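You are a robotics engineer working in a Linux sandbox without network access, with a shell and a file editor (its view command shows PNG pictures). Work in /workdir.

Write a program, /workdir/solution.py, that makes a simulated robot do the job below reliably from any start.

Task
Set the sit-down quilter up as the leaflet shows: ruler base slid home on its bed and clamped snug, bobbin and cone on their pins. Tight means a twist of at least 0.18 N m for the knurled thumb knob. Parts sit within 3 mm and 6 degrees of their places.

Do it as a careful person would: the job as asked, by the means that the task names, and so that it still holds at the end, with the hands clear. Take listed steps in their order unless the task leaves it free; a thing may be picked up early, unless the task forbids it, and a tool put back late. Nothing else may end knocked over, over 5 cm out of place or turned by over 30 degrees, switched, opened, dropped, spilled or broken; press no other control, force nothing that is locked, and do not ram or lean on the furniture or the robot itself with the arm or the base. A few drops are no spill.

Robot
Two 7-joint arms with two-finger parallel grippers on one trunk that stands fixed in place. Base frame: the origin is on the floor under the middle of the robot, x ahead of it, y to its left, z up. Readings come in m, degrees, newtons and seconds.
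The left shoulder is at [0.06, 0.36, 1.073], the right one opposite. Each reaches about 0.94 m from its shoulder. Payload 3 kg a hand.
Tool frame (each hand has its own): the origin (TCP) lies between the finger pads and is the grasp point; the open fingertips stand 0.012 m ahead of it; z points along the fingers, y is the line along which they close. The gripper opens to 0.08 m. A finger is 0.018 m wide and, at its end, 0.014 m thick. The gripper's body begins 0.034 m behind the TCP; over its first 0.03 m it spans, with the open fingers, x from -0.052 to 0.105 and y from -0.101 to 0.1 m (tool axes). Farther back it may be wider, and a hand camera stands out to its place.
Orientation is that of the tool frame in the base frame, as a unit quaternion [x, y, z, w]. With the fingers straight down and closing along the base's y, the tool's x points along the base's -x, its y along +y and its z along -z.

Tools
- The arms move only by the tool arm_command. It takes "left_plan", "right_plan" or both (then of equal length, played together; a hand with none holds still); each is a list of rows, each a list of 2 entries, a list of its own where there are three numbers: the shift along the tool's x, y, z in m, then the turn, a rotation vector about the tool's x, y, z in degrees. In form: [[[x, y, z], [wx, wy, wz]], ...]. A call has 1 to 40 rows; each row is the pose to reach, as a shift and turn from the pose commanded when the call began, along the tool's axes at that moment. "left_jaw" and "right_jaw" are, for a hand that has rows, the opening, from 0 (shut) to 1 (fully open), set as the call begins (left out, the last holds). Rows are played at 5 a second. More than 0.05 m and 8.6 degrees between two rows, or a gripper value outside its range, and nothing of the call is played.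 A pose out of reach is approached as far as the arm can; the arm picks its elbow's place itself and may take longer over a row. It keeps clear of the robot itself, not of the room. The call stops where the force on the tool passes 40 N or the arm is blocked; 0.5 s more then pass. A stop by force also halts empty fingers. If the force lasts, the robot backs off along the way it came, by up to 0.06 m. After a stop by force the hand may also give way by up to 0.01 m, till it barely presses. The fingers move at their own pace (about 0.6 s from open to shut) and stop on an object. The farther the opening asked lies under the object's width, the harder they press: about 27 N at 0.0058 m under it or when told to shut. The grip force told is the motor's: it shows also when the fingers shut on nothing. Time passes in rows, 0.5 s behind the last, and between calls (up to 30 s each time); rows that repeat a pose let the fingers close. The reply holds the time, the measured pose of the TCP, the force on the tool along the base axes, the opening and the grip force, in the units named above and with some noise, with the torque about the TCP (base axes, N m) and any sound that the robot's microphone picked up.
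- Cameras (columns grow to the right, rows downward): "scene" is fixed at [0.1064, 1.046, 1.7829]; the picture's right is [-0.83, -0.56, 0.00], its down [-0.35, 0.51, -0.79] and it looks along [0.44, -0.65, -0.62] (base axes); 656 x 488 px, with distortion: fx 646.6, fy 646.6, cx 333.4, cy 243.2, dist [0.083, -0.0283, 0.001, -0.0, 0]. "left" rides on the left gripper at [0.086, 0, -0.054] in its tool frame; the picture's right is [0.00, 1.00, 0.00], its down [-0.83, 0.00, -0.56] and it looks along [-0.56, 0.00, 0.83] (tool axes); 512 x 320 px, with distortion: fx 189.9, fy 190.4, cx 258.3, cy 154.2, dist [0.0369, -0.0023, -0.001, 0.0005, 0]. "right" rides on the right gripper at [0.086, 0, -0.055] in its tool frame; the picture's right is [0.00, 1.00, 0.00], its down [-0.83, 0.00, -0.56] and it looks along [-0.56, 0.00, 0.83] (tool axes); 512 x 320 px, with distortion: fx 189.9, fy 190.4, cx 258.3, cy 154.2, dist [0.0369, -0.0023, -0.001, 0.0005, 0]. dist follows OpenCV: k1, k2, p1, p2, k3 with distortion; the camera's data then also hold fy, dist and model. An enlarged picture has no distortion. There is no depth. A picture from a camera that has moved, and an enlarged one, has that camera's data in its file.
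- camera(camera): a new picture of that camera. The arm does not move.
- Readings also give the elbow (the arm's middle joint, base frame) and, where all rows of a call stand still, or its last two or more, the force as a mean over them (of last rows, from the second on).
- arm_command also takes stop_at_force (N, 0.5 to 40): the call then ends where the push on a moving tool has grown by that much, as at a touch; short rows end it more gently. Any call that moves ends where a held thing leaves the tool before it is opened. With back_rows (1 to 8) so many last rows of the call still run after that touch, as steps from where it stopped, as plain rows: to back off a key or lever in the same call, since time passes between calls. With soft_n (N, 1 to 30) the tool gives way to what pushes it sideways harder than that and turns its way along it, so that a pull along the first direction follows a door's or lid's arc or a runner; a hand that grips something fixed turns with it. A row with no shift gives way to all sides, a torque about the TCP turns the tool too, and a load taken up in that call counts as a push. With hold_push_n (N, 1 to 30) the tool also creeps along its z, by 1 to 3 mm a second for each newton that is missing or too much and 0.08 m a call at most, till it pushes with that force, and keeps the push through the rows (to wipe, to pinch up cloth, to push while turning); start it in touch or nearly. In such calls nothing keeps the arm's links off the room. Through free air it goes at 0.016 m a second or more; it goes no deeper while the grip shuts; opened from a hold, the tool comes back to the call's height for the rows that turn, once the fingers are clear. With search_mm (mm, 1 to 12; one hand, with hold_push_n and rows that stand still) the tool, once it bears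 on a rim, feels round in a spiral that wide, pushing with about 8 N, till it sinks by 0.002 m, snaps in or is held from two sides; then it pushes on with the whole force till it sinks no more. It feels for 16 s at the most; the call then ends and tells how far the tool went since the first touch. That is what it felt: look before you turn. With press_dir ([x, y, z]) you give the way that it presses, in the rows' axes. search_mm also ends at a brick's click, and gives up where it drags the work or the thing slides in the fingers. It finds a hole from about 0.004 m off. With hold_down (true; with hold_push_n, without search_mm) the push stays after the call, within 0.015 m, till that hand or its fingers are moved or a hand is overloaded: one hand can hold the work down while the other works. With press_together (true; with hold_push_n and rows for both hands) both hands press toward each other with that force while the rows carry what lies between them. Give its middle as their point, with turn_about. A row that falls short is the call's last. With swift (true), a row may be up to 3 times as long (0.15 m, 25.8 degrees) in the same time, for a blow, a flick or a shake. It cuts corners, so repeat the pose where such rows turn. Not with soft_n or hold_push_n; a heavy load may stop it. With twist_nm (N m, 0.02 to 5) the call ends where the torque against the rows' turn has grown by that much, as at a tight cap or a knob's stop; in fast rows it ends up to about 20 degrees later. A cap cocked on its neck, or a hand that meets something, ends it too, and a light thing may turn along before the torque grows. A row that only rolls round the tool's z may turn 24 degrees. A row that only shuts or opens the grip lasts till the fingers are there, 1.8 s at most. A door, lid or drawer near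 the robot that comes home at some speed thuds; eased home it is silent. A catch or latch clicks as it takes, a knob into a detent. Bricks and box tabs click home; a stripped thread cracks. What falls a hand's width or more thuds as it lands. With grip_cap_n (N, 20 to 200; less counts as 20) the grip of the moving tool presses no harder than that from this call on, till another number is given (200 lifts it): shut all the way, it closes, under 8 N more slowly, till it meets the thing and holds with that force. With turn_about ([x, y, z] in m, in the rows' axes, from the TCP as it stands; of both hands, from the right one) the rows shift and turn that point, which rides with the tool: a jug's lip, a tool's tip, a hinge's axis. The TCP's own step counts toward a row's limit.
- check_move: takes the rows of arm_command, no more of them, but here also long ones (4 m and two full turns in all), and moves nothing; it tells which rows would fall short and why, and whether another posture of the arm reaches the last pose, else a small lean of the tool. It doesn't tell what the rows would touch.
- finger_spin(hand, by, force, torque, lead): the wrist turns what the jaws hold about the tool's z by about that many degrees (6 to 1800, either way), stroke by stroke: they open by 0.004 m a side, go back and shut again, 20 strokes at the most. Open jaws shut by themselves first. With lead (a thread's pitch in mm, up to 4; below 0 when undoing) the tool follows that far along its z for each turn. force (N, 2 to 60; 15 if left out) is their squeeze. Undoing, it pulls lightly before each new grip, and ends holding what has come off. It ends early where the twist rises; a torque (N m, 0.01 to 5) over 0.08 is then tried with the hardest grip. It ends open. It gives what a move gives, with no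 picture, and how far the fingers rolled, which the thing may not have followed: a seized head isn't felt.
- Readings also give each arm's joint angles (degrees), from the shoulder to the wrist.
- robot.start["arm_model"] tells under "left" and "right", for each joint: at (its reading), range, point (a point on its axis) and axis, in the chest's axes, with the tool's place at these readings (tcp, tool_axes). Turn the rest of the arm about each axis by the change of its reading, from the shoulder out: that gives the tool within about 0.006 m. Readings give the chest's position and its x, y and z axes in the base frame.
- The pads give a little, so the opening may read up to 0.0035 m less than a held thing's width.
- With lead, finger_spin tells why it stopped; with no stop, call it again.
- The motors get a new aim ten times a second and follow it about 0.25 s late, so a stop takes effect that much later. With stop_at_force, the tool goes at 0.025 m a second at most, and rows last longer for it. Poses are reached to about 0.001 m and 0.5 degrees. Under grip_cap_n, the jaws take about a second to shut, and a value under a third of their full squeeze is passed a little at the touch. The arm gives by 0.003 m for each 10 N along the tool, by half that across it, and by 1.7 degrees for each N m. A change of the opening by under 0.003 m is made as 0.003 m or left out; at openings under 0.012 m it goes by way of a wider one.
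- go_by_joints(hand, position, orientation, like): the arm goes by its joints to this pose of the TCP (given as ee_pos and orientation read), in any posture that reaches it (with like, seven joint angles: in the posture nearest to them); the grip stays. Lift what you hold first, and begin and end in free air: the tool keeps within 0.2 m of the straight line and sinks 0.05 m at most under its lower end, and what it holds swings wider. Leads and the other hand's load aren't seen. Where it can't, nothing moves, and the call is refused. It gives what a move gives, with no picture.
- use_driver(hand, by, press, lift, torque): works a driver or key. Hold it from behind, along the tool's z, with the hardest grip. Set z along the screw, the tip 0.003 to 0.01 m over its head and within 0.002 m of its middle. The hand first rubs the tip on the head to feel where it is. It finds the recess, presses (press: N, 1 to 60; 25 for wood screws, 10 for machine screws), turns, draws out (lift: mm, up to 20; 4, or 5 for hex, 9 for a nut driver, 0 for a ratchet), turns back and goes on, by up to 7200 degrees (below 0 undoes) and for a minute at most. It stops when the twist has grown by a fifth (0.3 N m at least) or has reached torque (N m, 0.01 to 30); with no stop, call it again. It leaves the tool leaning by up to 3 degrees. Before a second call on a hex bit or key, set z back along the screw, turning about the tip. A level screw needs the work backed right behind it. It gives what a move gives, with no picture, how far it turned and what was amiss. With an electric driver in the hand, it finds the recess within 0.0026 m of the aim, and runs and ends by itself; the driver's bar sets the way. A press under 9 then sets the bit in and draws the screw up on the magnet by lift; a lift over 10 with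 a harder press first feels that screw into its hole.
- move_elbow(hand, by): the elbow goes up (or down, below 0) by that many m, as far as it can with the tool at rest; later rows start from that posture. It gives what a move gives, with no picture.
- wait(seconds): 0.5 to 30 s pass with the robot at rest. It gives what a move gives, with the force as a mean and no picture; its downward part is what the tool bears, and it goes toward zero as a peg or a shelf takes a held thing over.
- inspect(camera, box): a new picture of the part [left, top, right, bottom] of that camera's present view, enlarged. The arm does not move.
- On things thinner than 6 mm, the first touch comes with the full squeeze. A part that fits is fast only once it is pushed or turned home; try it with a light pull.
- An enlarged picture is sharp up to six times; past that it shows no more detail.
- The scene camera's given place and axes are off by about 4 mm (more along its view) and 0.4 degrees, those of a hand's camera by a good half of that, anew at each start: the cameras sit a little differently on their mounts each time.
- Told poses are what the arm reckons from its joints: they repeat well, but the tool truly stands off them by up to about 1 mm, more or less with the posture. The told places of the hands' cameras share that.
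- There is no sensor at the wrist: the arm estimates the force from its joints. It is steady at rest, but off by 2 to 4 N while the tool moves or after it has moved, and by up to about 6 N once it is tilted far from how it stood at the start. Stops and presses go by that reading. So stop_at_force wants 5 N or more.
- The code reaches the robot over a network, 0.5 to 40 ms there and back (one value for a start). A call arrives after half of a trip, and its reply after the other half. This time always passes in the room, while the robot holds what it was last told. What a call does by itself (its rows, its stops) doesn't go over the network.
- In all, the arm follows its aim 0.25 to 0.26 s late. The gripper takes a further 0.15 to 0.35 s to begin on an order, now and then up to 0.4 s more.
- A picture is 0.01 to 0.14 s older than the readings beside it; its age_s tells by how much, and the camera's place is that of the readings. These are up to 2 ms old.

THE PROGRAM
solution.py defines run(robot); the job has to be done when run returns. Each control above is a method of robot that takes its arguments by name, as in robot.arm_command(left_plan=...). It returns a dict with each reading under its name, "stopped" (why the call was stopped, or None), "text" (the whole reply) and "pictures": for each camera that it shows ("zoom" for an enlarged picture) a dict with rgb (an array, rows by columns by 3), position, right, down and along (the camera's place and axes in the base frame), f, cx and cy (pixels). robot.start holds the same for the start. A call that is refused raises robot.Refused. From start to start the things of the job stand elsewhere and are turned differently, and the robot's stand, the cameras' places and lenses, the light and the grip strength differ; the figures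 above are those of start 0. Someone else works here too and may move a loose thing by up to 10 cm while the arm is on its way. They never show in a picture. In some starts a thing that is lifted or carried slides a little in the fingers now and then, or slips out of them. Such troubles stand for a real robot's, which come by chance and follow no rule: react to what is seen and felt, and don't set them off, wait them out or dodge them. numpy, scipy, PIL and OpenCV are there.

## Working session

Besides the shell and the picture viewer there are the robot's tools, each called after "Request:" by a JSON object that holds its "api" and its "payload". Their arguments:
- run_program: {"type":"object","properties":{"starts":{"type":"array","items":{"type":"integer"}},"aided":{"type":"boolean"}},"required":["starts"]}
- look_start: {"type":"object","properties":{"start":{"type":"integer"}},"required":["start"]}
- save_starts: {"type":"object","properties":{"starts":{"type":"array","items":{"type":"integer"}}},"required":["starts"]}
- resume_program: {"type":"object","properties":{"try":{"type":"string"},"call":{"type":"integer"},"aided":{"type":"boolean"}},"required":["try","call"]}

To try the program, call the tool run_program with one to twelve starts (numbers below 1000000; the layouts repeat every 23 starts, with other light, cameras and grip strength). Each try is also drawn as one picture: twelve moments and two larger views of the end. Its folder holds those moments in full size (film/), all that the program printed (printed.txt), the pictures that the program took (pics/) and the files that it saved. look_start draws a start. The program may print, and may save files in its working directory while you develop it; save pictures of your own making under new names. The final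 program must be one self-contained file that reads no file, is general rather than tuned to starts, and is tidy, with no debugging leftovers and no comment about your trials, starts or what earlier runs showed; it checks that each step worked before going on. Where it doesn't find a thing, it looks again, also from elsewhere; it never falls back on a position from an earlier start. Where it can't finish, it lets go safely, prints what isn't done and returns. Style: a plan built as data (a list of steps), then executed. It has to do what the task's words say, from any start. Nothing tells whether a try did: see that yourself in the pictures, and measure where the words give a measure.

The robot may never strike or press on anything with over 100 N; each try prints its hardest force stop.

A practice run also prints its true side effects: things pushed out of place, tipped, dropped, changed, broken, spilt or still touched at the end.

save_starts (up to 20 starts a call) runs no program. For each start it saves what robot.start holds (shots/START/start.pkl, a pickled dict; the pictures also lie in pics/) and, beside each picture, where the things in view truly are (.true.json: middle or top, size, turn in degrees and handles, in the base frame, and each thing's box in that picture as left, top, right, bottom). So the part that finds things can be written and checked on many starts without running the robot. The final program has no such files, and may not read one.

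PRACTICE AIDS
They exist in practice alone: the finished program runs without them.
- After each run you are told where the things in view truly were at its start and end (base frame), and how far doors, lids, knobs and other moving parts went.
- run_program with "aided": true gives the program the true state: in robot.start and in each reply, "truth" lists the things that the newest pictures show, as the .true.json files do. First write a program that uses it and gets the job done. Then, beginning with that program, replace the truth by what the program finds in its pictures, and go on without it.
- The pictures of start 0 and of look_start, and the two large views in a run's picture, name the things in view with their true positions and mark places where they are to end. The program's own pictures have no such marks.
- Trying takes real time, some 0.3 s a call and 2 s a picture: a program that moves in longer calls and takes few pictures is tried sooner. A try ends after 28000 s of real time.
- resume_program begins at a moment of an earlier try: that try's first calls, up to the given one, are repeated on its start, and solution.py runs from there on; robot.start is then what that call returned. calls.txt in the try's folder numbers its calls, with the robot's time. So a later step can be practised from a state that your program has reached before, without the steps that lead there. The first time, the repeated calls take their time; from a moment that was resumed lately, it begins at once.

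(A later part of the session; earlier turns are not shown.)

```bash
cd /workdir/dev; cat d_model.py f_find.py g_bench.py
```

```text
# ---------------------------------------------------------------- what the things look like

TABLE = 0.74

# The machine: origin on the table under the middle of the bed's free end, x to the back, y off that end.
BED_TOP, BED_HALF = 0.14, 0.04
BOBBIN_SEAT, CONE_SEAT = vec(-0.1545, -0.269, 0.033), vec(-0.149, -0.354, 0.0215)
BOBBIN_PIN_LENGTH, CONE_PIN_LENGTH = 0.017, 0.06
BED = Block((-BED_HALF, -0.28, 0.089), (BED_HALF, 0, BED_TOP))
UPPER_WORKS = [Block((-0.046, -0.378, 0), (0.046, -0.272, 0.28)),
               Block((-0.033, -0.395, 0.235), (0.033, -0.09, 0.32)),
               Block((-0.036, -0.1, 0.21), (0.036, -0.025, 0.32)),
               Block((-0.05, -0.15, 0.26), (0, -0.115, 0.3)),
               Block((-0.009, -0.08, 0.155), (0.009, -0.05, 0.21))]
FOOT_PLATES = [(-0.06, -0.396, 0.06, -0.09), (-0.209, -0.396, -0.06, -0.232)]
PINS = [post(0.009, -0.015, BOBBIN_PIN_LENGTH, shift(*BOBBIN_SEAT)), post(0.007, 0, CONE_PIN_LENGTH, shift(*CONE_SEAT))]
MACHINE_BLOCKS = [BED, *UPPER_WORKS] + [Block((*p[:2], 0), (*p[2:], 0.018)) for p in FOOT_PLATES]
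FOOT = Outline([prism(rounded(rectangle(*p), 0.004), 0, 0.017) for p in FOOT_PLATES], dark, [BED, *UPPER_WORKS])
NEEDLE_RIM = [(-0.0284, -0.0886), (0.0284, -0.0886), (0.0284, -0.0388), (0.0242, -0.0346), (-0.0242, -0.0346),
              (-0.0284, -0.0388)]
NEEDLE_PLATE, NEEDLE_TOP = (Outline([prism(NEEDLE_RIM, BED_TOP + bottom, BED_TOP + 0.0058)], dark, UPPER_WORKS)
                            for bottom in (0, 0.0057))
CONE_PIN = [Outline([round_solid(0.0298, -0.004, 0) + CONE_SEAT, round_solid(0.006, 0, 0.055) + CONE_SEAT], None)]
BOBBIN_PIN = [Outline([round_solid(0.009, bottom, 0) + BOBBIN_SEAT], None,
                      [post(0.003, 0.0002, BOBBIN_PIN_LENGTH, shift(*BOBBIN_SEAT))]) for bottom in (-0.015, -0.0001)]

TABLE_FRONT, TABLE_END = -0.265, 0.45
TABLE_EDGE = Lines([[(TABLE_FRONT, -0.3, 0), (TABLE_FRONT, 0.42, 0), -X]], bright)
TABLE_TOP = Block((TABLE_FRONT, -1.5, -0.04), (0.4, TABLE_END, 0))
TABLE_FRAME = Block((TABLE_FRONT + 0.03, -1.5, -0.14), (0.4, TABLE_END, -0.04))
REGULATOR = [Block((-0.01, -1.3, 0), (0.4, -0.6, 0.07)), Block((-0.22, -1.3, 0), (0, -0.6, 0.014))]

# The leaflet: origin in the middle of its lower edge. Unless it is made out, all room that it may take is kept clear.
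LEAFLET_FACE = turn(Y, 29) @ aimed((0, 0, 0), X, Y)
LEAFLET = Block((-0.212, 0, -0.003), (0.212, 0.302, 0.12), 0, LEAFLET_FACE)
LEAFLET_ROOM = Block((-0.29, 0, 0), (0.29, 0.34, 0.2), 0, shift(0.08, 0.16) @ LEAFLET_FACE)
LEAFLET_MARKS = [Outline([apply(LEAFLET_FACE, prism(rectangle(*patch), 0, 0.0001)) for patch in patches], tint)
                 for tint, patches in ((None, [(-0.211, 0, 0.211, 0.299)]), (dark, [
                     (-0.188, 0.28, 0.199, 0.293), (-0.188, 0.009, -0.153, 0.045), (-0.153, 0.199, -0.134, 0.227),
                     (0.013, 0.052, 0.035, 0.072), (-0.12, 0.047, -0.103, 0.064), (0.158, 0.23, 0.178, 0.25)]))]

# The ruler base: origin on the plate's underside at the end of its slot, with the machine's axes when it is on.
PLATE, SLOT_HALF = 0.006, 0.029
FRONT, BACK, OPEN_END, SHUT_END = -0.075, 0.105, -0.14, 0.09
STUD, GUIDE = vec(-0.0808, -0.0552, -0.068), vec(-0.065, -0.0372, -0.068)
BRACKET = [Block((0.04, -0.086, 0), (0.058, 0.002, -0.004)), Block((0.04, -0.086, 0), (0.045, 0.002, -0.062)),
           Block((0.04, -0.075, 0), (0.045, -0.022, -0.082)), Block((0.028, -0.112, -0.052), (0.046, -0.08, -0.062))]
RODS = Block(STUD + (0, -0.007, -0.007), (0.04, GUIDE[1] + 0.004, STUD[2] + 0.007))
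PLATE_RIM = rounded([(FRONT, OPEN_END), (-0.0345, OPEN_END), (-SLOT_HALF, -0.1275), (-SLOT_HALF, 0), (SLOT_HALF, 0),
                     (SLOT_HALF, -0.1275), (0.0345, OPEN_END), (BACK, OPEN_END), (BACK, SHUT_END), (FRONT, SHUT_END)],
                    [0.016, 0, 0, 0, 0, 0, 0, 0.016, 0.016, 0.016])
PLATE_FACES = Faces(*(Outline([prism(PLATE_RIM, z, z + 0.0003)], cream, [RODS, *BRACKET]) for z in (0, PLATE - 0.0003)))
PLATE_TOP = Outline([prism(PLATE_RIM, 0, PLATE)], cream, keep=lambda points: points[:, 2] > PLATE - 1e-4)
PLATE_BLOCKS = [Block((FRONT, OPEN_END, 0), (BACK, SHUT_END, PLATE))]


def rod(tip, radius, start, end, end_radius=None):
    """A round solid along x, from start to end behind a rod's tip."""
    return round_solid(radius, start, end, end_radius)[..., [2, 0, 1]] + tip


ROD_ENDS = [Outline([rod(STUD, 0.0029, 0, 0.0015, 0.0034), rod(STUD, 0.004, 0.003, 0.04), rod(STUD, 0.0061, 0.04, 0.05),
                     rod(GUIDE, 0.0017, 0, 0.002, 0.003), rod(GUIDE, 0.003, 0.002, 0.04)], None, PLATE_BLOCKS,
                    lambda points: points[:, 0] < -0.034),
            Outline([rod(STUD, 0.0029, 0, 0.0001), rod(GUIDE, 0.0017, 0, 0.0001)], None, PLATE_BLOCKS)]


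def discs(spots, z, tint, hiders=()):
    return Outline([round_solid(r, z - 0.0001, z + 0.0001, at=(x, y)) for x, y, r in spots], tint, hiders)


class Part:
    """A loose thing.

    Its features are outlines to look for and its blocks the room it takes. Each of its stances lists
    the poses in which it rests on one side. Its twins are poses with the same outline, which only its
    marks tell apart.
    """

    def __init__(self, name, features, blocks, stances, middle, radius, marks=(), twins=(), turned=True, sure=0.55):
        self.name, self.features, self.blocks, self.stances = name, features, blocks, stances
        self.middle, self.radius, self.marks, self.twins = vec(*middle), radius, list(marks), list(twins)
        self.turned, self.sure = turned, sure
        self.corners = np.vstack([block.points() for block in blocks])

    def centre(self, pose):
        return apply(pose, self.middle)


def all_round(rest, last=360, step=10):
    return [turn(Z, yaw) @ rest for yaw in range(0, last, step)]


UPRIGHT = [np.eye(4)]


BASE_UPTURNED = shift(-0.015, -0.025, PLATE) @ turn(X, 180)
BASE_LEANING = shift(0.053, 0.025) @ turn(Y, 54) @ shift(-BACK)
BASE = Part("ruler base", [PLATE_FACES], PLATE_BLOCKS + BRACKET + [RODS],
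            [all_round(rest, step=8) for rest in (BASE_UPTURNED, BASE_LEANING)], (0.015, -0.025, 0), 0.14, turned=False)

# The jaw: origin in the middle of the face marked OUT, y toward its top.
JAW_THICK, JAW_HOLES = 0.01, [(0.002, -0.025, 0.0045), (-0.016, -0.025, 0.0036)]
JAW_FLIP = shift(z=-JAW_THICK) @ turn(Y, 180)
JAW_STANDING = shift(0, -0.005, 0.038) @ turn(X, 90)
JAW_CORE = Block((-0.026, -0.038, -0.0095), (0.026, 0.038, -0.0005))
JAW = Part("clamp jaw", [Outline([prism(rectangle(-0.026, -0.038, 0.026, 0.038), -JAW_THICK, 0)], blue)],
           [Block((-0.026, -0.038, -JAW_THICK), (0.026, 0.038, 0))],
           [all_round(rest, 180) for rest in (shift(z=JAW_THICK), JAW_STANDING, shift(0, -0.005, 0.026) @ aimed((0, 0, 0), -Y, Z))],
           (0, 0, -0.005), 0.04, [discs(JAW_HOLES, z, unblue, [JAW_CORE]) for z in (0, -JAW_THICK)],
           [turn(Z, 180), JAW_FLIP, JAW_FLIP @ turn(Z, 180)], turned=False)

# The turned parts: origin in the middle of the face that they stand on.
WASHER_THICK, KNOB_HEAD, KNOB_LENGTH, BOBBIN_HEIGHT = 0.0049, 0.0202, 0.048, 0.011
KNOB_LYING, CONE_LYING = shift(-0.02, 0, 0.0137) @ turn(Y, 90), shift(-0.048, 0, 0.0245) @ turn(Y, 93.5)
WASHER = Part("washer", [Outline([round_solid(0.0109, 0, WASHER_THICK)], yellow)], [post(0.0109, 0, WASHER_THICK)],
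              [UPRIGHT, all_round(shift(-0.0025, 0, 0.0109) @ turn(Y, 90), 180)], (0, 0, 0.0025), 0.011,
              twins=[shift(z=WASHER_THICK) @ turn(X, 180)])
KNOB = Part("knob", [Outline([round_solid(0.0137, 0, KNOB_HEAD), round_solid(0.0075, KNOB_HEAD, KNOB_LENGTH)], None),
                     discs([(0, 0, 0.00415)], KNOB_LENGTH, dark, [post(0.006, 0, KNOB_LENGTH - 0.0005)])],
            [post(0.014, 0, KNOB_HEAD), post(0.008, 0, KNOB_LENGTH)], [UPRIGHT, all_round(KNOB_LYING)],
            (0, 0, 0.02), 0.022, sure=0.45)
BOBBIN = Part("bobbin", [Outline([round_solid(0.0125, 0, 0.0009), round_solid(0.0045, 0.0009, 0.0101),
                                  round_solid(0.0125, 0.0101, BOBBIN_HEIGHT)], brass)],
              [post(0.0125, 0, BOBBIN_HEIGHT)], [UPRIGHT, all_round(shift(-0.0055, 0, 0.0125) @ turn(Y, 90), 180)],
              (0, 0, 0.0055), 0.013, twins=[shift(z=BOBBIN_HEIGHT) @ turn(X, 180)])
CONE = Part("cone", [Outline([round_solid(0.0235, 0.0088, 0.0868, 0.019)], purple)],
            [post(0.0245, 0, 0.05), post(0.0215, 0, 0.087), post(0.011, 0, 0.1)], [UPRIGHT, all_round(CONE_LYING)],
            (0, 0, 0.048), 0.035)

# The board that the clamp's parts are laid out on: origin under the jaw, by which it is found.
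BOARD_TOP, RISER_TOP = 0.008, 0.016
WASHER_PLACE, KNOB_PLACE = shift(0.067), shift(0.119)
RISERS = [Block((-0.02, -0.03, 0), (0.02, 0.03, RISER_TOP)), post(0.009, 0, RISER_TOP, WASHER_PLACE),
          post(0.003, 0, 0.0215, WASHER_PLACE)]
BOARD = Part("parts board", [Outline([JAW.features[0].solids[0] + (RISER_TOP + JAW_THICK) * Z], blue)],
             [Block((-0.04, -0.04, 0), (0.141, 0.04, BOARD_TOP))], [all_round(np.eye(4), 180)], (0, 0, 0.021), 0.04,
             [Outline([prism(rectangle(-0.04, -0.04, 0.141, 0.04), 0, BOARD_TOP)], brassy),
              Outline([apply(WASHER_PLACE, round_solid(0.0109, RISER_TOP, RISER_TOP + WASHER_THICK))], yellow)],
             [turn(Z, 180)], turned=False)
LOOSE = [BASE, JAW, WASHER, KNOB, BOBBIN, CONE]
NAMES = tuple(part.name for part in LOOSE)


def underside(part, pose):
    return min(block.at(pose).bottom for block in part.blocks)


# ---------------------------------------------------------------- finding things

def likely_spots(part, views, spots, hiders, count):
    """Where, on a grid (rows, columns, 3) of spots, the pictures show a patch of the part's tint and size."""
    tint, cell = part.features[0].tint, norm(spots[0, 0] - spots[0, 1])
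    best = np.zeros(spots.shape[:2])
    for view in views:
        seen = view.shows(spots, hiders)
        if seen.any():
            strength = view.sample(tint or busy, 0.7, view.project(spots))
            patch, around = (ndimage.gaussian_filter(strength * seen, k * part.radius / cell)
                             / (ndimage.gaussian_filter(1.0 * seen, k * part.radius / cell) + 1e-6) for k in (0.4, 1.2))
            best = np.maximum(best, seen * (patch - np.maximum(around, np.median(strength[seen]))))
    peaks = np.argwhere((best == ndimage.maximum_filter(best, int(1.5 * part.radius / cell))) & (best > 0.004))
    return [spots[tuple(peak)] for peak in sorted(peaks, key=lambda peak: -best[tuple(peak)])[:count]]


def sharpest(views, point, hiders):
    """The views that show a point best, one for each place of a camera."""
    chosen = []
    for view in sorted(views, key=lambda view: norm(view.eye - point) / view.f):
        if view.shows(point, hiders, 12) and all(norm(view.eye - other.eye) > 0.01 for other in chosen):
            chosen.append(view)
    return chosen


def evidence(features, pose, views, width, hiders=()):
    """How well (up to 1) the tints inside and outside of the outlines agree with the pose."""
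    return scan(features, views, [pose], np.zeros((1, 3)), width, hiders)[0]


def match(part, stance, view, spot, height, hiders):
    """The part's best pose of a stance, at a height and near the spot, as (certainty, pose)."""
    spread, step = 0.5 * part.radius + 0.006, 0.0015 + 0.045 * part.radius
    offsets = grid((-spread, spread, step), (-spread, spread, step), (0, 0, 1))
    features = part.features if stance is UPRIGHT else part.features[:1]
    z = height + part.centre(stance[0])[2]
    x, y, _ = view.eye + (spot - view.eye) * (z - view.eye[2]) / (spot[2] - view.eye[2])
    score, pose = scan(features, [view], [shift(x, y, height) @ rest for rest in stance], offsets, 0.75 * step, hiders)
    if score < 0.2:
        return 0.0, None
    pose, share = fit(features, pose, [view], level(0.01, 0.0002, 6 if len(stance) > 1 else 0), 1.2 * step, hiders)
    pose = right_way_up(part, pose, [view], hiders)
    tints = min(evidence([feature], pose, [view], 0.6 * step, hiders) for feature in features)
    in_sight = len(visible_edges(features[0], pose, view, 2, hiders)[0]) / max(len(features[0].edges(pose, view, 2)[0]), 1)
    return share * tints * min(in_sight / 0.6, 1), pose


def lean_of(part, pose):
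    """The turn (a rotation vector in degrees) that would lay a part level on its nearest side."""
    up = pose[2, :3]
    side = up * (np.abs(up) == np.abs(up).max())
    if part.turned and abs(up[2]) < 0.7:
        side = up * (1, 1, 0)
    axis = np.cross(pose[:3, :3] @ unit(side), Z)
    return np.degrees(np.arcsin(norm(axis))) * axis / max(norm(axis), 1e-9)


def levelled(part, pose):
    centre = shift(*part.centre(pose))
    return centre @ turn(lean_of(part, pose), 1) @ inv(centre) @ pose


def match_freely(part, views, spot, hiders):
    """The part's best pose near the spot, however it may lean, as (certainty, pose). It takes views from two sides."""
    def refined(pose, freedom):
        for reach in (0.25 * part.radius, 0.002):
            pose, share = fit(part.features, pose, views, freedom, reach, hiders, shift(*part.centre(pose)))
        return share * min(evidence(part.features[:1], pose, [view], 0.0015, hiders) for view in views), pose

    tint, step = part.features[0].tint, 0.15 * part.radius
    cube = vec(*spot[:2], TABLE) + grid((-0.03, 0.03, 0.002), (-0.03, 0.03, 0.002), (0.002, 0.05, 0.002)).reshape(31, -1, 3)
    strength = 0
    for view in views:
        layer = cv2.GaussianBlur(view.layer(tint or busy, 1.5), (0, 0), 0.4 * part.radius * view.f / view.depth(spot))
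        strength += ndimage.map_coordinates(layer, view.project(cube).T[::-1], order=1, mode="nearest").T
    middle = shift(*cube.reshape(-1, 3)[np.argmax(strength)])
    rests = [middle @ turn(Z, yaw) @ turn(Y, tilt) @ turn(Z, roll) @ shift(*-part.middle)
             for tilt in range(0, 91 if part.twins else 181, 18)
             for yaw in np.linspace(0, 360, int(20 * np.sin(np.radians(tilt))) + 1, endpoint=False)
             for roll in ([0] if part.turned else range(0, 180, 18))]
    offsets = grid(*[(-3 * step, 3 * step, step)] * 3)
    starts = sorted((scan(part.features[:1], views, [rest], offsets, step, hiders) for rest in rests), key=by_score, reverse=True)
    certainty, pose = max((refined(start, level(0.006, 0.006, 10, 15)) for _, start in starts[:8]), key=by_score)
    flat = refined(levelled(part, pose), level(0.003, 0.003, 4))
    certainty, pose = flat if flat[0] > certainty - 0.05 else (certainty, pose)
    return certainty, right_way_up(part, pose, views, hiders)


def right_way_up(part, pose, views, hiders):
    """Of a pose and its twins, the one that the part's marks bear out."""
    if part.turned and part.twins and pose[2, 2] < 0:
        return pose @ part.twins[0]
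    return max([pose] + [pose @ twin for twin in part.twins], key=lambda pose: evidence(part.marks, pose, views, 0.002, hiders))


# ---------------------------------------------------------------- the bench: what lies where

DOWN = aimed((0, 0, 0), -Z, -X)
# Where a camera stands and what it looks at to search the table (the machine's frame).
VANTAGES = [((-0.27, 0.02, 0.36), (-0.13, 0.02, 0)), ((-0.27, -0.42, 0.36), (-0.1, -0.42, 0)),
            ((0.04, 0.16, 0.34), (0.07, -0.04, 0)), ((0.04, -0.54, 0.34), (0.07, -0.36, 0)),
            ((-0.2, 0.26, 0.38), (-0.05, 0.26, 0)), ((-0.27, -0.16, 0.2), (-0.05, -0.14, 0)),
            ((0.11, -0.2, 0.47), (0.11, -0.18, 0))]

# Ways round the machine's ends, before its bed and past its pins.
DETOURS = [[(0.08, -0.52, 0), (-0.15, -0.52, 0)], [(0.04, 0.19, 0), (-0.18, 0.17, 0)], [(-0.19, -0.1, 0)],
           [(-0.105, -0.25, 0), (-0.105, -0.41, 0)], [(-0.19, -0.22, 0), (-0.19, -0.41, 0)]]


class Bench:
    """The two hands, the machine and the loose things as they were last seen."""

    def __init__(self, robot):
        self.room, readings = Room(), dict(robot.start)
        self.hands = self.left, self.right = [Hand(robot, side, self.room, readings) for side in ("left", "right")]
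        self.left.other, self.right.other = self.right, self.left
        self.machine, self.table_front = None, None
        self.poses, self.views, self.ratings, self.doubted = {}, [], {}, set()

    def note(self, part, pose):
        self.poses[part] = pose
        self.room.things[part.name] = [block.at(pose) for block in part.blocks]

    def forget(self, part):
        self.room.things.pop(part.name, None)
        self.ratings.clear()

    def locate(self, part):
        if part.name not in self.room.things:
            self.find(part)

    def hiders(self, *skip):
        return self.room.blocks(("table", "stand", "risers", "parts board", "guess") + skip)

    def on_machine(self, pose):
        return inv(self.machine) @ pose

    def nearest_hands(self, point):
        return sorted(self.hands, key=lambda hand: norm(hand.kin.shoulder[:3, 3] - point))

    def stand_by(self, hand):
        rest = moved(DOWN, (0.45, 0.52 * hand.kin.outward, 1.14))
        if apart(hand.pose, rest)[0] > 0.05:
            hand.travel([rest], WIDE_OPEN)

    def face(self, hand, point, eyes):
        """Brings a hand's camera to the first of the places from where it can well look at the point."""
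        options = []
        for rank, eye in enumerate(eyes):
            for roll in (0, 35, -35, 70, -70, 110, -110, 180):
                tool = aimed(eye, point - eye, np.cross(X + Z, point - eye)) @ turn(Z, roll) @ inv(NOMINAL_MOUNT)
                options.append((tool, 0.05 * rank + abs(roll) / 900))
        tool = hand.best_pose(options)
        if tool is not None:
            hand.travel([tool], WIDE_OPEN)
        return tool is not None

    def find_machine(self):
        """Looks down on the table from both sides and finds the machine and the table's edge."""
        for x, middle in ((0.62, 0.03), (0.68, 0.2), (0.68, -0.15)):
            for hand in self.nearest_hands(vec(0, middle * 10, 1)):
                hand.travel([moved(DOWN, (x, middle + 0.25 * hand.kin.outward, 1.14))], WIDE_OPEN)
                if hand.mount is NOMINAL_MOUNT:
                    hand.calibrate()
            self.views = self.left.panorama() + self.right.panorama()
            rests = [on_plane(x + 0.18, middle + 0.12, TABLE, yaw) for yaw in range(-12, 13, 3)]
            _, pose = scan([FOOT, NEEDLE_PLATE], self.views[::3], rests,
                           grid((-0.15, 0.15, 0.008), (-0.28, 0.25, 0.008), (0, 0, 1)), 0.006)
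            pose, share = fit([FOOT, NEEDLE_PLATE, *CONE_PIN], pose, self.views, level(0.02, 0, 4), 0.008)
            if share > 0.45:
                self.place_machine(pose)
                edge, _ = fit([TABLE_EDGE], pose, self.views, vec(0.02, 0, 0, 0, 0, 0), 0.012)
                self.table_front = TABLE_FRONT + self.on_machine(edge)[0, 3]
                self.room.table_front = edge[0, 3] + TABLE_FRONT
                return self.find_leaflet()
        raise Trouble("the machine is not in sight")

    def place_machine(self, pose):
        self.machine = pose
        self.room.things["machine"] = [block.at(pose) for block in MACHINE_BLOCKS]
        self.room.things["pins"] = [block.at(pose) for block in PINS]
        self.room.things["table"] = [block.at(pose) for block in (TABLE_TOP, TABLE_FRAME)]
        self.room.things["regulator"] = [block.at(pose) for block in REGULATOR]
        self.room.detours = [list(apply(pose, points)) for points in DETOURS]

    def find_leaflet(self):
        views, hiders = self.views[:1], self.hiders("leaflet")
        rests = [self.machine @ on_plane(0.15, 0.15, 0, yaw) for yaw in range(-26, 27, 2)]
        _, pose = scan(LEAFLET_MARKS, views, rests, grid((-0.09, 0.06, 0.006), (-0.1, 0.12, 0.006), (0, 0, 1)), 0.005, hiders)
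        pose, share = fit(LEAFLET_MARKS, pose, views, level(0.01, 0, 3), 0.008, hiders)
        print("  leaflet", round(share, 2), self.on_machine(pose)[:2, 3], round(yaw_of(pose)))  # dev
        self.room.things["leaflet"] = [LEAFLET.at(pose) if share > 0.45 else LEAFLET_ROOM.at(self.machine)]
        return pose  # dev

    def could_rest(self, part, pose):
        """Whether a part would lie on something at a pose, and not within it."""
        middle, bottom = part.centre(pose), underside(part, pose)
        lower = self.room.supports(middle, NAMES, -0.002)
        return (all(block.distance(middle) > 0 for block in self.hiders(part.name))
                and (part in (BASE, BOARD) or max(lower, default=TABLE) < bottom + 0.003))

    def match(self, part, views, spot):
        """The part's best pose near the spot, as (certainty, pose). Only a part that was seen before may have toppled."""
        heights = [TABLE] if part in (BASE, BOARD) else self.room.supports(spot, NAMES, 0.015)
        hiders, best = self.hiders(part.name), (0.0, None)
        stances = part.stances if part in self.poses else part.stances[:1]
        for view, stance, height in itertools.product(sharpest(views, spot, hiders), stances, heights):
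            certainty, pose = match(part, stance, view, spot, height, hiders)
            print("    match", part.name, np.round(spot, 3), height, round(certainty, 2))  # dev
            if certainty > best[0] and self.could_rest(part, pose):
                best = certainty, pose
        return best

    def examine(self, part, guess):
        """Looks closely from two sides at a part that may lean on something; gives (certainty, pose), or None."""
        point, hiders, views = part.centre(guess), self.hiders(part.name), []
        eyes = [point - 0.19 * (self.machine @ turn(Z, yaw) @ turn(Y, rise))[:3, 0]
                for rise in (58, 38, 22) for yaw in (-45, 45, 0, -90, 90)]
        eyes = [eye for eye in eyes if not any(block.hides(eye, point) for block in hiders)]
        self.room.things["guess"] = [block.at(guess) for block in part.blocks]
        for hand in self.nearest_hands(point):
            while eyes and len(views) < 2:
                self.stand_by(hand.other)
                if not self.face(hand, point, eyes):
                    break
                views.append(hand.look(point, 1.5 * part.radius + 0.02))
                eyes = [eye for eye in eyes if norm(eye - views[-1].eye) > 0.1]
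        del self.room.things["guess"]
        return match_freely(part, views, point, hiders) if len(views) == 2 else None

    def search(self, part, views, hand=None):
        """Notes the part where the views show it; a hand's camera, if given, enlarges each likely spot."""
        xs, ys = np.meshgrid(np.arange(-0.26, 0.17, 0.004), np.arange(-0.6, 0.44, 0.004))
        spots = apply(self.machine, np.stack([xs, ys, 0 * xs + 0.006 + part.centre(part.stances[0][0])[2]], -1))
        likely = likely_spots(part, views, spots, self.hiders(part.name), 5)
        if part is BASE:
            likely = list(spots[-35:60:-35, 12:-20:32].reshape(-1, 3))
        if part is KNOB and BOARD in self.poses and KNOB not in self.poses:
            likely = [apply(self.poses[BOARD] @ KNOB_PLACE, 0.028 * Z)] + likely
        may_lean, best = hand and part in self.poses and part not in (BASE, BOARD), (0.0, None)
        for spot in ([part.centre(self.poses[part])] if part in self.poses else []) + likely:
            seen = self.match(part, [hand.look(spot, 3 * part.radius)] if hand and part is not BASE else views, spot)
            best = max(best, seen, key=by_score)
            if best[0] > (0.82 if may_lean else part.sure):
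                break
        if may_lean and 0.25 < best[0] <= 0.82:
            best = self.examine(part, best[1]) or best
            print("  examined", part.name, round(best[0], 2), np.round(part.centre(best[1]), 3), round(norm(lean_of(part, best[1]))), round(underside(part, best[1]) - TABLE, 4))  # dev
        if best[0] > part.sure:
            self.note(part, best[1])
        return best[0] > part.sure

    def find(self, part):
        """Looks for a part from one vantage after another, those near its last place first."""
        self.forget(part)
        vantages = [apply(self.machine, pair) for pair in VANTAGES]
        if part in self.poses:
            vantages.sort(key=lambda pair: norm(pair[1] - self.poses[part][:3, 3]))
        for eye, point in vantages:
            eyes = [eye + offset for offset in (0 * X, 0.05 * Z, -0.05 * X, 0.1 * Z - 0.08 * X)]
            for hand in self.nearest_hands(eye):
                self.stand_by(hand.other)
                if self.face(hand, point, eyes):
                    if self.search(part, [hand.look(point, 1), hand.look(point, 0.15)], hand):
                        return
                    break
        raise Trouble(f"the {part.name} is not to be seen")

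    def take_stock(self):
        """Finds the machine and every loose thing."""
        self.find_machine()
        if not self.search(BOARD, self.views):
            self.find(BOARD)
        self.room.things["risers"] = [block.at(self.poses[BOARD]) for block in RISERS]
        for part in [part for part in (JAW, BASE, CONE, WASHER, KNOB, BOBBIN) if not self.search(part, self.views)]:
            self.find(part)
```

```bash
cd /workdir/dev; cat i_base.py j_clamp.py
```

```text
# ---------------------------------------------------------------- the ruler base

ROD_GRIPS = [Grip(aimed((0.005, -0.0476, STUD[2]), Z, side * X), 0.027) for side in (-1, 1)]
EDGE_GRIP = Grip(shift(-0.059, -0.028, PLATE / 2) @ turn(Z, 10) @ aimed((0, 0, 0), X, -Y), PLATE)
# Where the gripped edge passes while the base is turned over: x, y, z, yaw and pitch (180 is upside down).
FLIP = [(-0.12, 0.24, 0.205, 240, 118), (-0.12, 0.24, 0.205, 90, 118), (-0.12, 0.24, 0.205, 70, 90),
        (-0.11, 0.23, 0.195, 55, 45), (-0.09, 0.18, 0.146, 30, 0)]
# How far off the bed's end the base is: before it goes on, where the hand lets go of it, and at home.
OFF_BED, HALF_ON, HOME = 0.155, 0.01, -0.0346


class BaseFitter(Handler):
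    """Turns the ruler base over and slides it on to the bed."""

    def on_bed(self, y, x=0.0, z=0.0):
        return self.machine @ shift(x, y, BED_TOP + z)

    def edge_path(self, base):
        at = base @ EDGE_GRIP.pose
        return [at @ shift(z=-0.05), at, moved(at, 0.05 * Z)]

    def flip_postures(self, base):
        """Postures that lift the base and turn it right side up; it hangs so that its weight cannot twist it."""
        path, local = self.edge_path(base), self.on_machine(base)
        start, end = (self.on_bed(y, 0, 0.003) @ EDGE_GRIP.pose for y in (OFF_BED, HALF_ON))
        pitch = np.degrees(np.arccos(local[2, 2]))
        ahead = [station for station in FLIP if station[4] < pitch] + [(*self.on_machine(start)[:3, 3], 0, 0)]
        yaw = ahead[0][3] + wrap(yaw_of(local @ turn(Z, 90)) - 90 - ahead[0][3])
        stations = np.array([(*self.on_machine(path[-1])[:3, 3], yaw, pitch), *ahead])
        way = [self.machine @ on_plane(*station[:4]) @ turn(Y, station[4]) @ frame(EDGE_GRIP.pose[:3, :3])
               for a, b in zip(stations, stations[1:])
               for station in np.linspace(a, b, int(norm((b - a) / (0.06, 0.06, 0.06, 22, 22))) + 2)[1:]]
        return self.left.postures_along(way, [start, end], path)

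    def bring_to_edge(self):
        """Lays the upturned base over the table's edge, where its plate can be gripped."""
        places = [self.machine @ on_plane(self.table_front - 0.021, y, PLATE, yaw) @ turn(X, 180)
                  @ shift(*-EDGE_GRIP.pose[:2, 3]) for y in (0.22, 0.25, 0.28) for yaw in (55, 50, 60, 45, 70)]
        if any(np.less(apart(place, self.poses[BASE]), (0.008, 6)).all() for place in places):
            return
        for place in places:
            room = self.room.clearance(apply(place, BASE.corners), 0, (BASE.name, "table"))
            if room > 0.01 and self.flip_postures(place) is not None:
                if self.relocate(BASE, ROD_GRIPS, [Goal(place)], [self.left]):
                    return
        raise Trouble("the ruler base cannot be brought to the table's edge")

    def turn_over(self):
        """Takes the base by its edge and brings it, right side up, before the bed's free end."""
        hand, path = self.left, self.edge_path(self.poses[BASE])
        postures = self.flip_postures(self.poses[BASE])
        if postures is None:
            raise Trouble("the left arm cannot turn the ruler base over")
        hand.travel(path, EDGE_GRIP.opening, postures[0])
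        if not self.grasp(hand, BASE, EDGE_GRIP):
            hand.go(path[0])
            self.forget(BASE)
            raise Trouble("the ruler base's edge could not be gripped")
        hand.go(path[2], step=0.008)
        hand.hop_along(postures[2:])
        self.check_hold(hand)

    def sight_plate(self, base, freedom):
        """Looks down on the bed and gives the base's pose. While the bed is bare, renews the machine's pose too."""
        hand, middle = self.right, apply(self.machine, (0, 0, BED_TOP))
        eyes = apply(self.machine, [(-0.13, -0.06, 0.4), (-0.17, -0.1, 0.4), (-0.2, -0.14, 0.38), (-0.2, -0.06, 0.3)])
        if not self.face(hand, middle, eyes):
            raise Trouble("the right hand cannot look at the bed")
        views = [hand.look(apply(base, BASE.middle), 0.14), hand.look(middle, 0.07)]
        hiders = [block.at(self.left.pose) for block in self.left.finger_blocks() + [CAMERA]] + self.hiders(BASE.name)
        bare = self.left.holding
        machine, share = fit([NEEDLE_PLATE if bare else NEEDLE_TOP], self.machine, views, level(0.004), 0.006)
        seen, base_share = fit([PLATE_TOP], base, views, freedom, 0.008, hiders, shift(*apply(base, EDGE_GRIP.pose[:3, 3])))
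        print("  needle", round(share, 2), self.on_machine(machine)[:3, 3] * 1000)  # dev
        print("  plate", round(base_share, 2), apply(inv(base), seen[:3, 3]) * 1000, rotation_to(base, seen), (inv(machine) @ seen)[:3, 3] * 1000)  # dev
        if min(share, base_share) < 0.4:
            raise Trouble("the ruler base is not seen at the bed")
        if bare:
            self.place_machine(machine)
        return self.machine @ inv(machine) @ seen

    def slide_on(self):
        """Slides the held base along the bed until it rests there."""
        hand = self.left
        for x, z in ((0.0005, 0.0012), (0.0015, 0.002), (0.0015, 0), (-0.0005, 0.003)):
            seen = self.sight_plate(hand.load, level(0.006, 0.0005, 4, 0.3))
            if not np.less(apart(seen, hand.load), (0.0015, 0.8)).all():
                hand.seat = inv(hand.pose) @ seen
            fingertip = apply(inv(hand.seat), 0.012 * Z)
            end = HALF_ON if fingertip[0] < -BED_HALF - 0.0035 else 0.012 - fingertip[1]
            print("  fingertip", fingertip, end)  # dev
            start, *way = (pose @ inv(hand.seat) for pose in (
                self.on_bed(OFF_BED, x, z + 0.002), self.on_bed(0.128, x, z + 0.002), self.on_bed(0.118, x, z),
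                self.on_bed(end, x, z), self.on_bed(end)))
            hand.go(start, step=0.01)
            hand.settle(start)
            if not hand.slide(*way, step=0.005, stop_at_force=12) or self.on_machine(hand.load)[1, 3] < HALF_ON + 0.035:
                return self.let_go_of_plate()
            hand.go(moved(hand.aim, (start[1, 3] - hand.aim[1, 3]) * Y), start, step=0.008)
        raise Trouble("the ruler base does not go on to the bed")

    def let_go_of_plate(self):
        hand, pose = self.left, self.left.load
        hand.fingers(0.024)
        hand.part = None
        self.note(BASE, pose)
        hand.go(moved(hand.aim, self.machine[:3, :3] @ (-0.05, 0.005, 0)), step=0.012)

    def put_base_on(self):
        self.locate(BASE)
        if self.poses[BASE][2, 2] < 0:
            self.bring_to_edge()
        self.turn_over()
        self.slide_on()
        self.stand_by(self.right)

    def push_home(self):
        """Pushes the base along the bed by its shut end until its slot meets the needle plate."""
        def pusher(y, z=0.0):
            return self.on_bed(y + SHUT_END + 0.009, 0, z) @ turn(Y, -tilt) @ aimed((0, 0, 0.005), -Z, Y)

        hand, begin = self.left, self.on_machine(self.poses[BASE])[1, 3] + 0.015
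        for tilt in (0, 20, 35, 50):
            path = [pusher(begin, 0.04), pusher(begin), pusher(HOME), pusher(HOME + 0.01), pusher(HOME + 0.01, 0.05)]
            if hand.posture_for(path)[0] > 0.5:
                break
        self.stand_by(self.right)
        hand.travel(path, 0)
        hand.go(path[1])
        hand.slide(pusher(HOME + 0.004), step=0.005, stop_at_force=12)
        hand.slide(pusher(HOME - 0.004), step=0.001, stop_at_force=7)
        reached = max(self.on_machine(hand.pose)[1, 3] - SHUT_END - 0.009, HOME)
        hand.go(pusher(reached + 0.01), pusher(reached + 0.01, 0.05))
        self.note(BASE, self.on_bed(reached))
        if not self.is_home():
            raise Trouble("the ruler base is not home")

    def is_home(self):
        self.stand_by(self.left)
        self.note(BASE, self.sight_plate(self.poses[BASE], level(0.004, 0, 1)))
        x, y, _ = apply(inv(self.on_bed(HOME)), self.poses[BASE][:3, 3])
        return abs(x) < 0.0025 and y < 0.0015

    def keep_home(self):
        """Pushes the base home again if the work on its clamp has shifted it."""
        if not self.is_home():
            self.push_home()


# ---------------------------------------------------------------- the clamp

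class Fitting:
    """How a part goes on to the stud.

    entry is its pose as it meets the stud's tip, in the base's axes. It is offered at one of the heights
    (mm over the stud's axis) after the other, pushed on to the given depth, and is well on from the depth
    called enough. Where it catches, it is eased so many times, raised by rise and twisted either way.
    """

    def __init__(self, entry, grips, heights, depth, enough, easings, rise, twist):
        self.entry, self.grips, self.heights, self.depth, self.enough = entry, grips, heights, depth, enough
        self.easings, self.rise, self.twist = easings, rise, twist


THREAD_START, THREAD_END, THREAD_PITCH = 0.018, 0.0254, 0.00125
FITTINGS = {
    JAW: Fitting(aimed((-JAW_THICK, 0.002, 0.025), -X, -Y),
                 [from_above(0.052, 0.002 - JAW_THICK, tilt, (0, y), -90, 10 * abs(y + 0.01) + tilt / 150)
                  for tilt in (-10, -20, -28) for y in (-0.01, 0, -0.02)],
                 heights=(0.4, 1.8, -1, 3, -2.2), depth=0.039, enough=0.032, easings=2, rise=0.0007, twist=0),
    WASHER: Fitting(aimed((0, 0, 0), -X, Z),
                    [from_above(0.0218, 0.0008, tilt, cost=tilt / 150) for tilt in (-10, -20, -28)],
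                    heights=(-1, -2, 0, -3, 1), depth=0.0135, enough=0.011, easings=0, rise=0, twist=8),
    KNOB: Fitting(aimed((-KNOB_LENGTH, 0, 0), X, -Z),
                  [Grip(shift(0.004) @ across(0.028, 0.01, tilt, 0).pose, 0.028, cost)
                   for tilt, cost in ((133, 0), (125, 0.1))],
                  heights=(1.2, 0, 2.6, -0.8, -1.9), depth=THREAD_START, enough=0.015, easings=2, rise=0.0007, twist=18)}
JAW_DEPTH = 0.041
KNOB_ON_STUD = [Outline(KNOB.features[0].solids, None, keep=lambda points: points[:, 2] < KNOB_LENGTH - 0.008),
                Outline([WASHER.features[0].solids[0] + KNOB_LENGTH * Z], yellow, KNOB.blocks)]
SQUARING_GRIP = from_above(0.058, 0.0045 - JAW_THICK, -24, (0, 0.014), -90)
# Once the pads slip on the tight knob, at least this much of their twist (N m) lasts after a stroke has ended.
LASTING_TWIST, FELT_STROKES = 0.11, 6
WRIST_GIVE = 1.7  # degrees for each N m


def stroke(knob, grip, first, last, depth, gain=0.0):
    """Tool poses that turn the knob from one angle to another at a depth on the stud, going deeper by gain."""
    return [knob @ shift(z=depth + k * gain - THREAD_END) @ turn(Z, first + k * (last - first)) @ grip.pose
            for k in np.linspace(0, 1, int(abs(last - first) / 7) + 2)]


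class ClampFitter(BaseFitter):
    """Puts jaw, washer and knob on the ruler base's stud and tightens the knob."""

    knob_depth = THREAD_START

    def on_stud(self, part, base, depth):
        return base @ shift(*STUD) @ shift(depth) @ FITTINGS[part].entry

    def stud_goal(self, part):
        fitting, base = FITTINGS[part], self.on_bed(HOME)
        return Goal(self.on_stud(part, base, fitting.depth - 0.004), -(fitting.depth + 0.014) * base[:3, 0],
                    (BASE.name, "machine"), fitting.twist)

    def sight_rods(self, hand):
        return self.sight(hand, ROD_ENDS, self.poses[BASE], [STUD, GUIDE], BASE.name)

    def push_on(self, hand, pose, base):
        """Pushes the held part on to the stud; where it misses, looks again and tries a little higher and lower."""
        part, start = hand.part, hand.aim
        spin = frame((inv(self.stud_goal(part).pose) @ pose)[:3, :3])
        for height in FITTINGS[part].heights:
            def tool(depth, rise=0.0, twist=0.0):
                seat = self.on_stud(part, moved(base, (height / 1000 + rise) * Z), depth) @ turn(Z, twist) @ spin
                return seat @ inv(hand.seat)

            depth = self.feel_along(hand, tool, FITTINGS[part])
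            if depth >= FITTINGS[part].enough:
                hand.go(tool(depth - 0.0005, -0.0008))
                self.release(hand, self.on_stud(part, self.poses[BASE], depth))
                return self.confirm(hand, part, self.on_stud(part, base, depth))
            hand.go(tool(-0.008), start, step=0.003)
            base = self.sight_rods(hand)
            self.check_hold(hand)
        raise Trouble(f"the {part.name} does not go on to the stud")

    def feel_along(self, hand, tool, fitting):
        """Advances step by step, easing the part where it catches; tells how deep it went freely.

        The loose base tips under a light push, so a catch shows only as a small, steady force.
        """
        def push_at(depth):
            stopped = hand.slide(tool(depth, rise), step=0.001, stop_at_force=8)
            if not hand.holding:
                raise Trouble(f"the {hand.part.name} has left the fingers")
            return np.inf if stopped else -hand.read("mean force") @ self.machine[:3, 0]

        hand.go(tool(-0.008), step=0.008)
        hand.settle(tool(-0.008))
        rise, catches, free_depth = 0.0, 0, 0.0
        unloaded = min(np.median([push_at(depth) for depth in (-0.005, -0.003, -0.001)]), 5)
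        for depth in np.linspace(0.0015, fitting.depth, int(fitting.depth / 0.0022) + 2):
            push = push_at(depth) - unloaded
            print("   feel", round(depth * 1000, 1), round(push, 1), np.round(hand.read("mean force"), 1))  # dev
            if push < 3.5:
                free_depth = depth
            elif depth >= fitting.enough + 0.002 or catches == fitting.easings + int(depth / 0.009):
                return free_depth
            else:
                rise, catches = fitting.rise, catches + 1
                hand.slide(*[tool(depth, rise, k * fitting.twist) for k in (-1, 1, 0)], degrees=5)
        return free_depth

    def reach_for_knob(self):
        """Brings up the hand that turns the knob farthest in one stroke.

        Gives the hand, its grip, that twist, and the pose in which it sees the knob end up.
        """
        base = self.poses[BASE]
        knob = self.on_stud(KNOB, base, THREAD_END)
        hands = sorted(self.hands, key=lambda hand: norm(hand.pose[:3, 3] - knob[:3, 3]))
        for hand, twist, grip in itertools.product(hands, (25, 18, 10), FITTINGS[KNOB].grips):
            goal = Goal(knob, -0.008 * base[:3, 0], (BASE.name,), twist)
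            paths = sorted(self.put_paths(KNOB, grip, [goal]), key=lambda option: apart(hand.pose, option[1][1])[1])
            for _, path in paths:
                if hand.posture_for(path[-1:] + path)[0] > 0.15:
                    self.stand_by(hand.other)
                    hand.travel(path[-1:] + path, grip.opening)
                    expected = self.on_stud(KNOB, base, self.knob_depth)
                    seen = self.sight(hand, KNOB_ON_STUD, expected, [-0.002 * Z, (-0.016, 0, 0.03)],
                                      KNOB.name, WASHER.name, BASE.name)
                    miss = seen[:3, 3] - expected[:3, 3] - 0.0003 * base[:3, 1]
                    return hand, grip, twist, moved(path[1] @ inv(grip.pose), miss)
        raise Trouble("no hand can turn the knob")

    def turn_knob(self, hand, grip, twist, knob, idle=False):
        """Makes one stroke and goes back; gives the twist against it, as the wrist's torque and its give show it."""
        opening, axis = grip.width + 0.008, knob[:3, 2]
        forth = stroke(knob, grip, -twist, twist, self.knob_depth, 0.0006)
        hand.aim = moved(hand.aim, 0.3 * (hand.pose[:3, 3] - hand.aim[:3, 3]))
        hand.send(forth[:1] * 5 + forth, opening if idle else 0)
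        give = hand.pose[:3, :3] @ rotation_to(hand.pose, forth[-1]) @ axis
        felt = (give / WRIST_GIVE - hand.read("wrist_torque") @ axis) / 2
        gripped = abs(hand.gap - grip.width) < 0.004
        print("   stroke", int(idle), round(self.knob_depth * 1000, 1), round(felt, 2), round(give, 2), hand.read("force"), hand.read("grasp_force"))  # dev
        if gripped:
            self.knob_depth = min(self.knob_depth + THREAD_PITCH * twist / 180, THREAD_END)
        hand.send([hand.aim] * 5 + stroke(knob, grip, twist, -twist, self.knob_depth), opening)
        if not (gripped or idle):
            raise Trouble("the knob is not between the fingers")
        return felt

    def tighten(self):
        """Screws the knob down, then goes on until it holds against the hardest grip."""
        hand, grip, twist, knob = hold = self.reach_for_knob()
        start, felt = hand.aim, []
        hand.go(*stroke(knob, grip, 0, -twist, self.knob_depth), step=0.008, stop_at_force=15)
        while self.knob_depth < THREAD_END:
            self.turn_knob(*hold)
        idle = np.mean([self.turn_knob(*hold, idle=True) for _ in range(FELT_STROKES)])
        tight = False
        while not tight and len(felt) < 3 * FELT_STROKES:
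            felt.append(self.turn_knob(*hold) - idle)
            tight = len(felt) >= FELT_STROKES and np.mean(felt[-FELT_STROKES:]) > LASTING_TWIST
        print("  TWIST", np.round(felt, 2), round(np.mean(felt[-FELT_STROKES:]), 2), round(idle, 2))  # dev
        hand.go(knob @ grip.pose, start, step=0.012)
        if not tight:
            raise Trouble("the knob does not come tight")
        self.confirm(hand, KNOB, knob)
        for part, depth in ((JAW, JAW_DEPTH), (WASHER, THREAD_END + WASHER_THICK), (KNOB, THREAD_END)):
            self.note(part, self.on_stud(part, self.poses[BASE], depth))

    def jaw_lean(self):
        """Looks at the clamp from the front and tells by how many degrees the jaw leans."""
        upright = self.on_stud(JAW, self.poses[BASE], JAW_DEPTH)
        point = JAW.centre(upright)
        eyes = [point + self.machine[:3, :3] @ (-0.17, y, z) for z in (0.02, 0.05, 0.08) for y in (0, 0.05, -0.05)]
        hiders = [block.at(self.poses[part]) for part in (BASE, KNOB) for block in part.blocks[:2]]
        for hand in sorted(self.hands, key=lambda hand: norm(hand.pose[:3, 3] - point)):
            self.stand_by(hand.other)
            if self.face(hand, point, eyes):
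                view, seen = hand.look(point, 0.055), upright
                for _ in range(2):
                    seen, share = fit(JAW.features, seen, [view], level(0.004, 0.003, 3, 8), 0.005, hiders)
                print("  jaw", round(share, 2), (seen[:3, 3] - upright[:3, 3]) * 1000, rotation_to(upright, seen))  # dev
                if share > 0.5:
                    return rotation_to(upright, seen)[2]
        raise Trouble("the clamp jaw is not seen on its rods")

    def roll_jaw(self, lean):
        """Takes the leaning jaw by its edges and rolls it upright about the stud."""
        upright, hole = self.on_stud(JAW, self.poses[BASE], JAW_DEPTH), shift(*JAW_HOLES[0][:2])
        leaning, rolled = (upright @ hole @ turn(Z, angle) @ inv(hole) for angle in (lean, -0.15 * lean))
        at, end = leaning @ SQUARING_GRIP.pose, rolled @ SQUARING_GRIP.pose
        path = [at @ shift(z=-0.05), at, end]
        hand = max(self.hands, key=lambda hand: hand.posture_for(path)[0] - norm(hand.pose[:3, 3] - at[:3, 3]))
        self.stand_by(hand.other)
        hand.travel(path, SQUARING_GRIP.opening)
        seen = self.sight(hand, JAW.features, leaning, [(-0.026, 0, 0.001), (0.026, 0, 0.001)], JAW.name)
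        miss = seen[:3, 3] - leaning[:3, 3]
        if not hand.slide(moved(at, miss), step=0.008, stop_at_force=8):
            hand.fingers(0)
            hand.slide(moved(end, miss), degrees=1, rest=4)
            hand.fingers(SQUARING_GRIP.opening)
        hand.go(hand.aim @ shift(z=-0.05), step=0.012)

    def square_jaw(self):
        """Where the turning knob has rolled the jaw on its rods, sets it straight and makes sure of the knob again."""
        lean = self.jaw_lean()
        for tolerance in (2.5, 3.5):
            if abs(lean) > tolerance:
                self.roll_jaw(lean)
                self.tighten()
                lean = self.jaw_lean()
        if abs(lean) > 6:
            raise Trouble("the clamp jaw leans")
```

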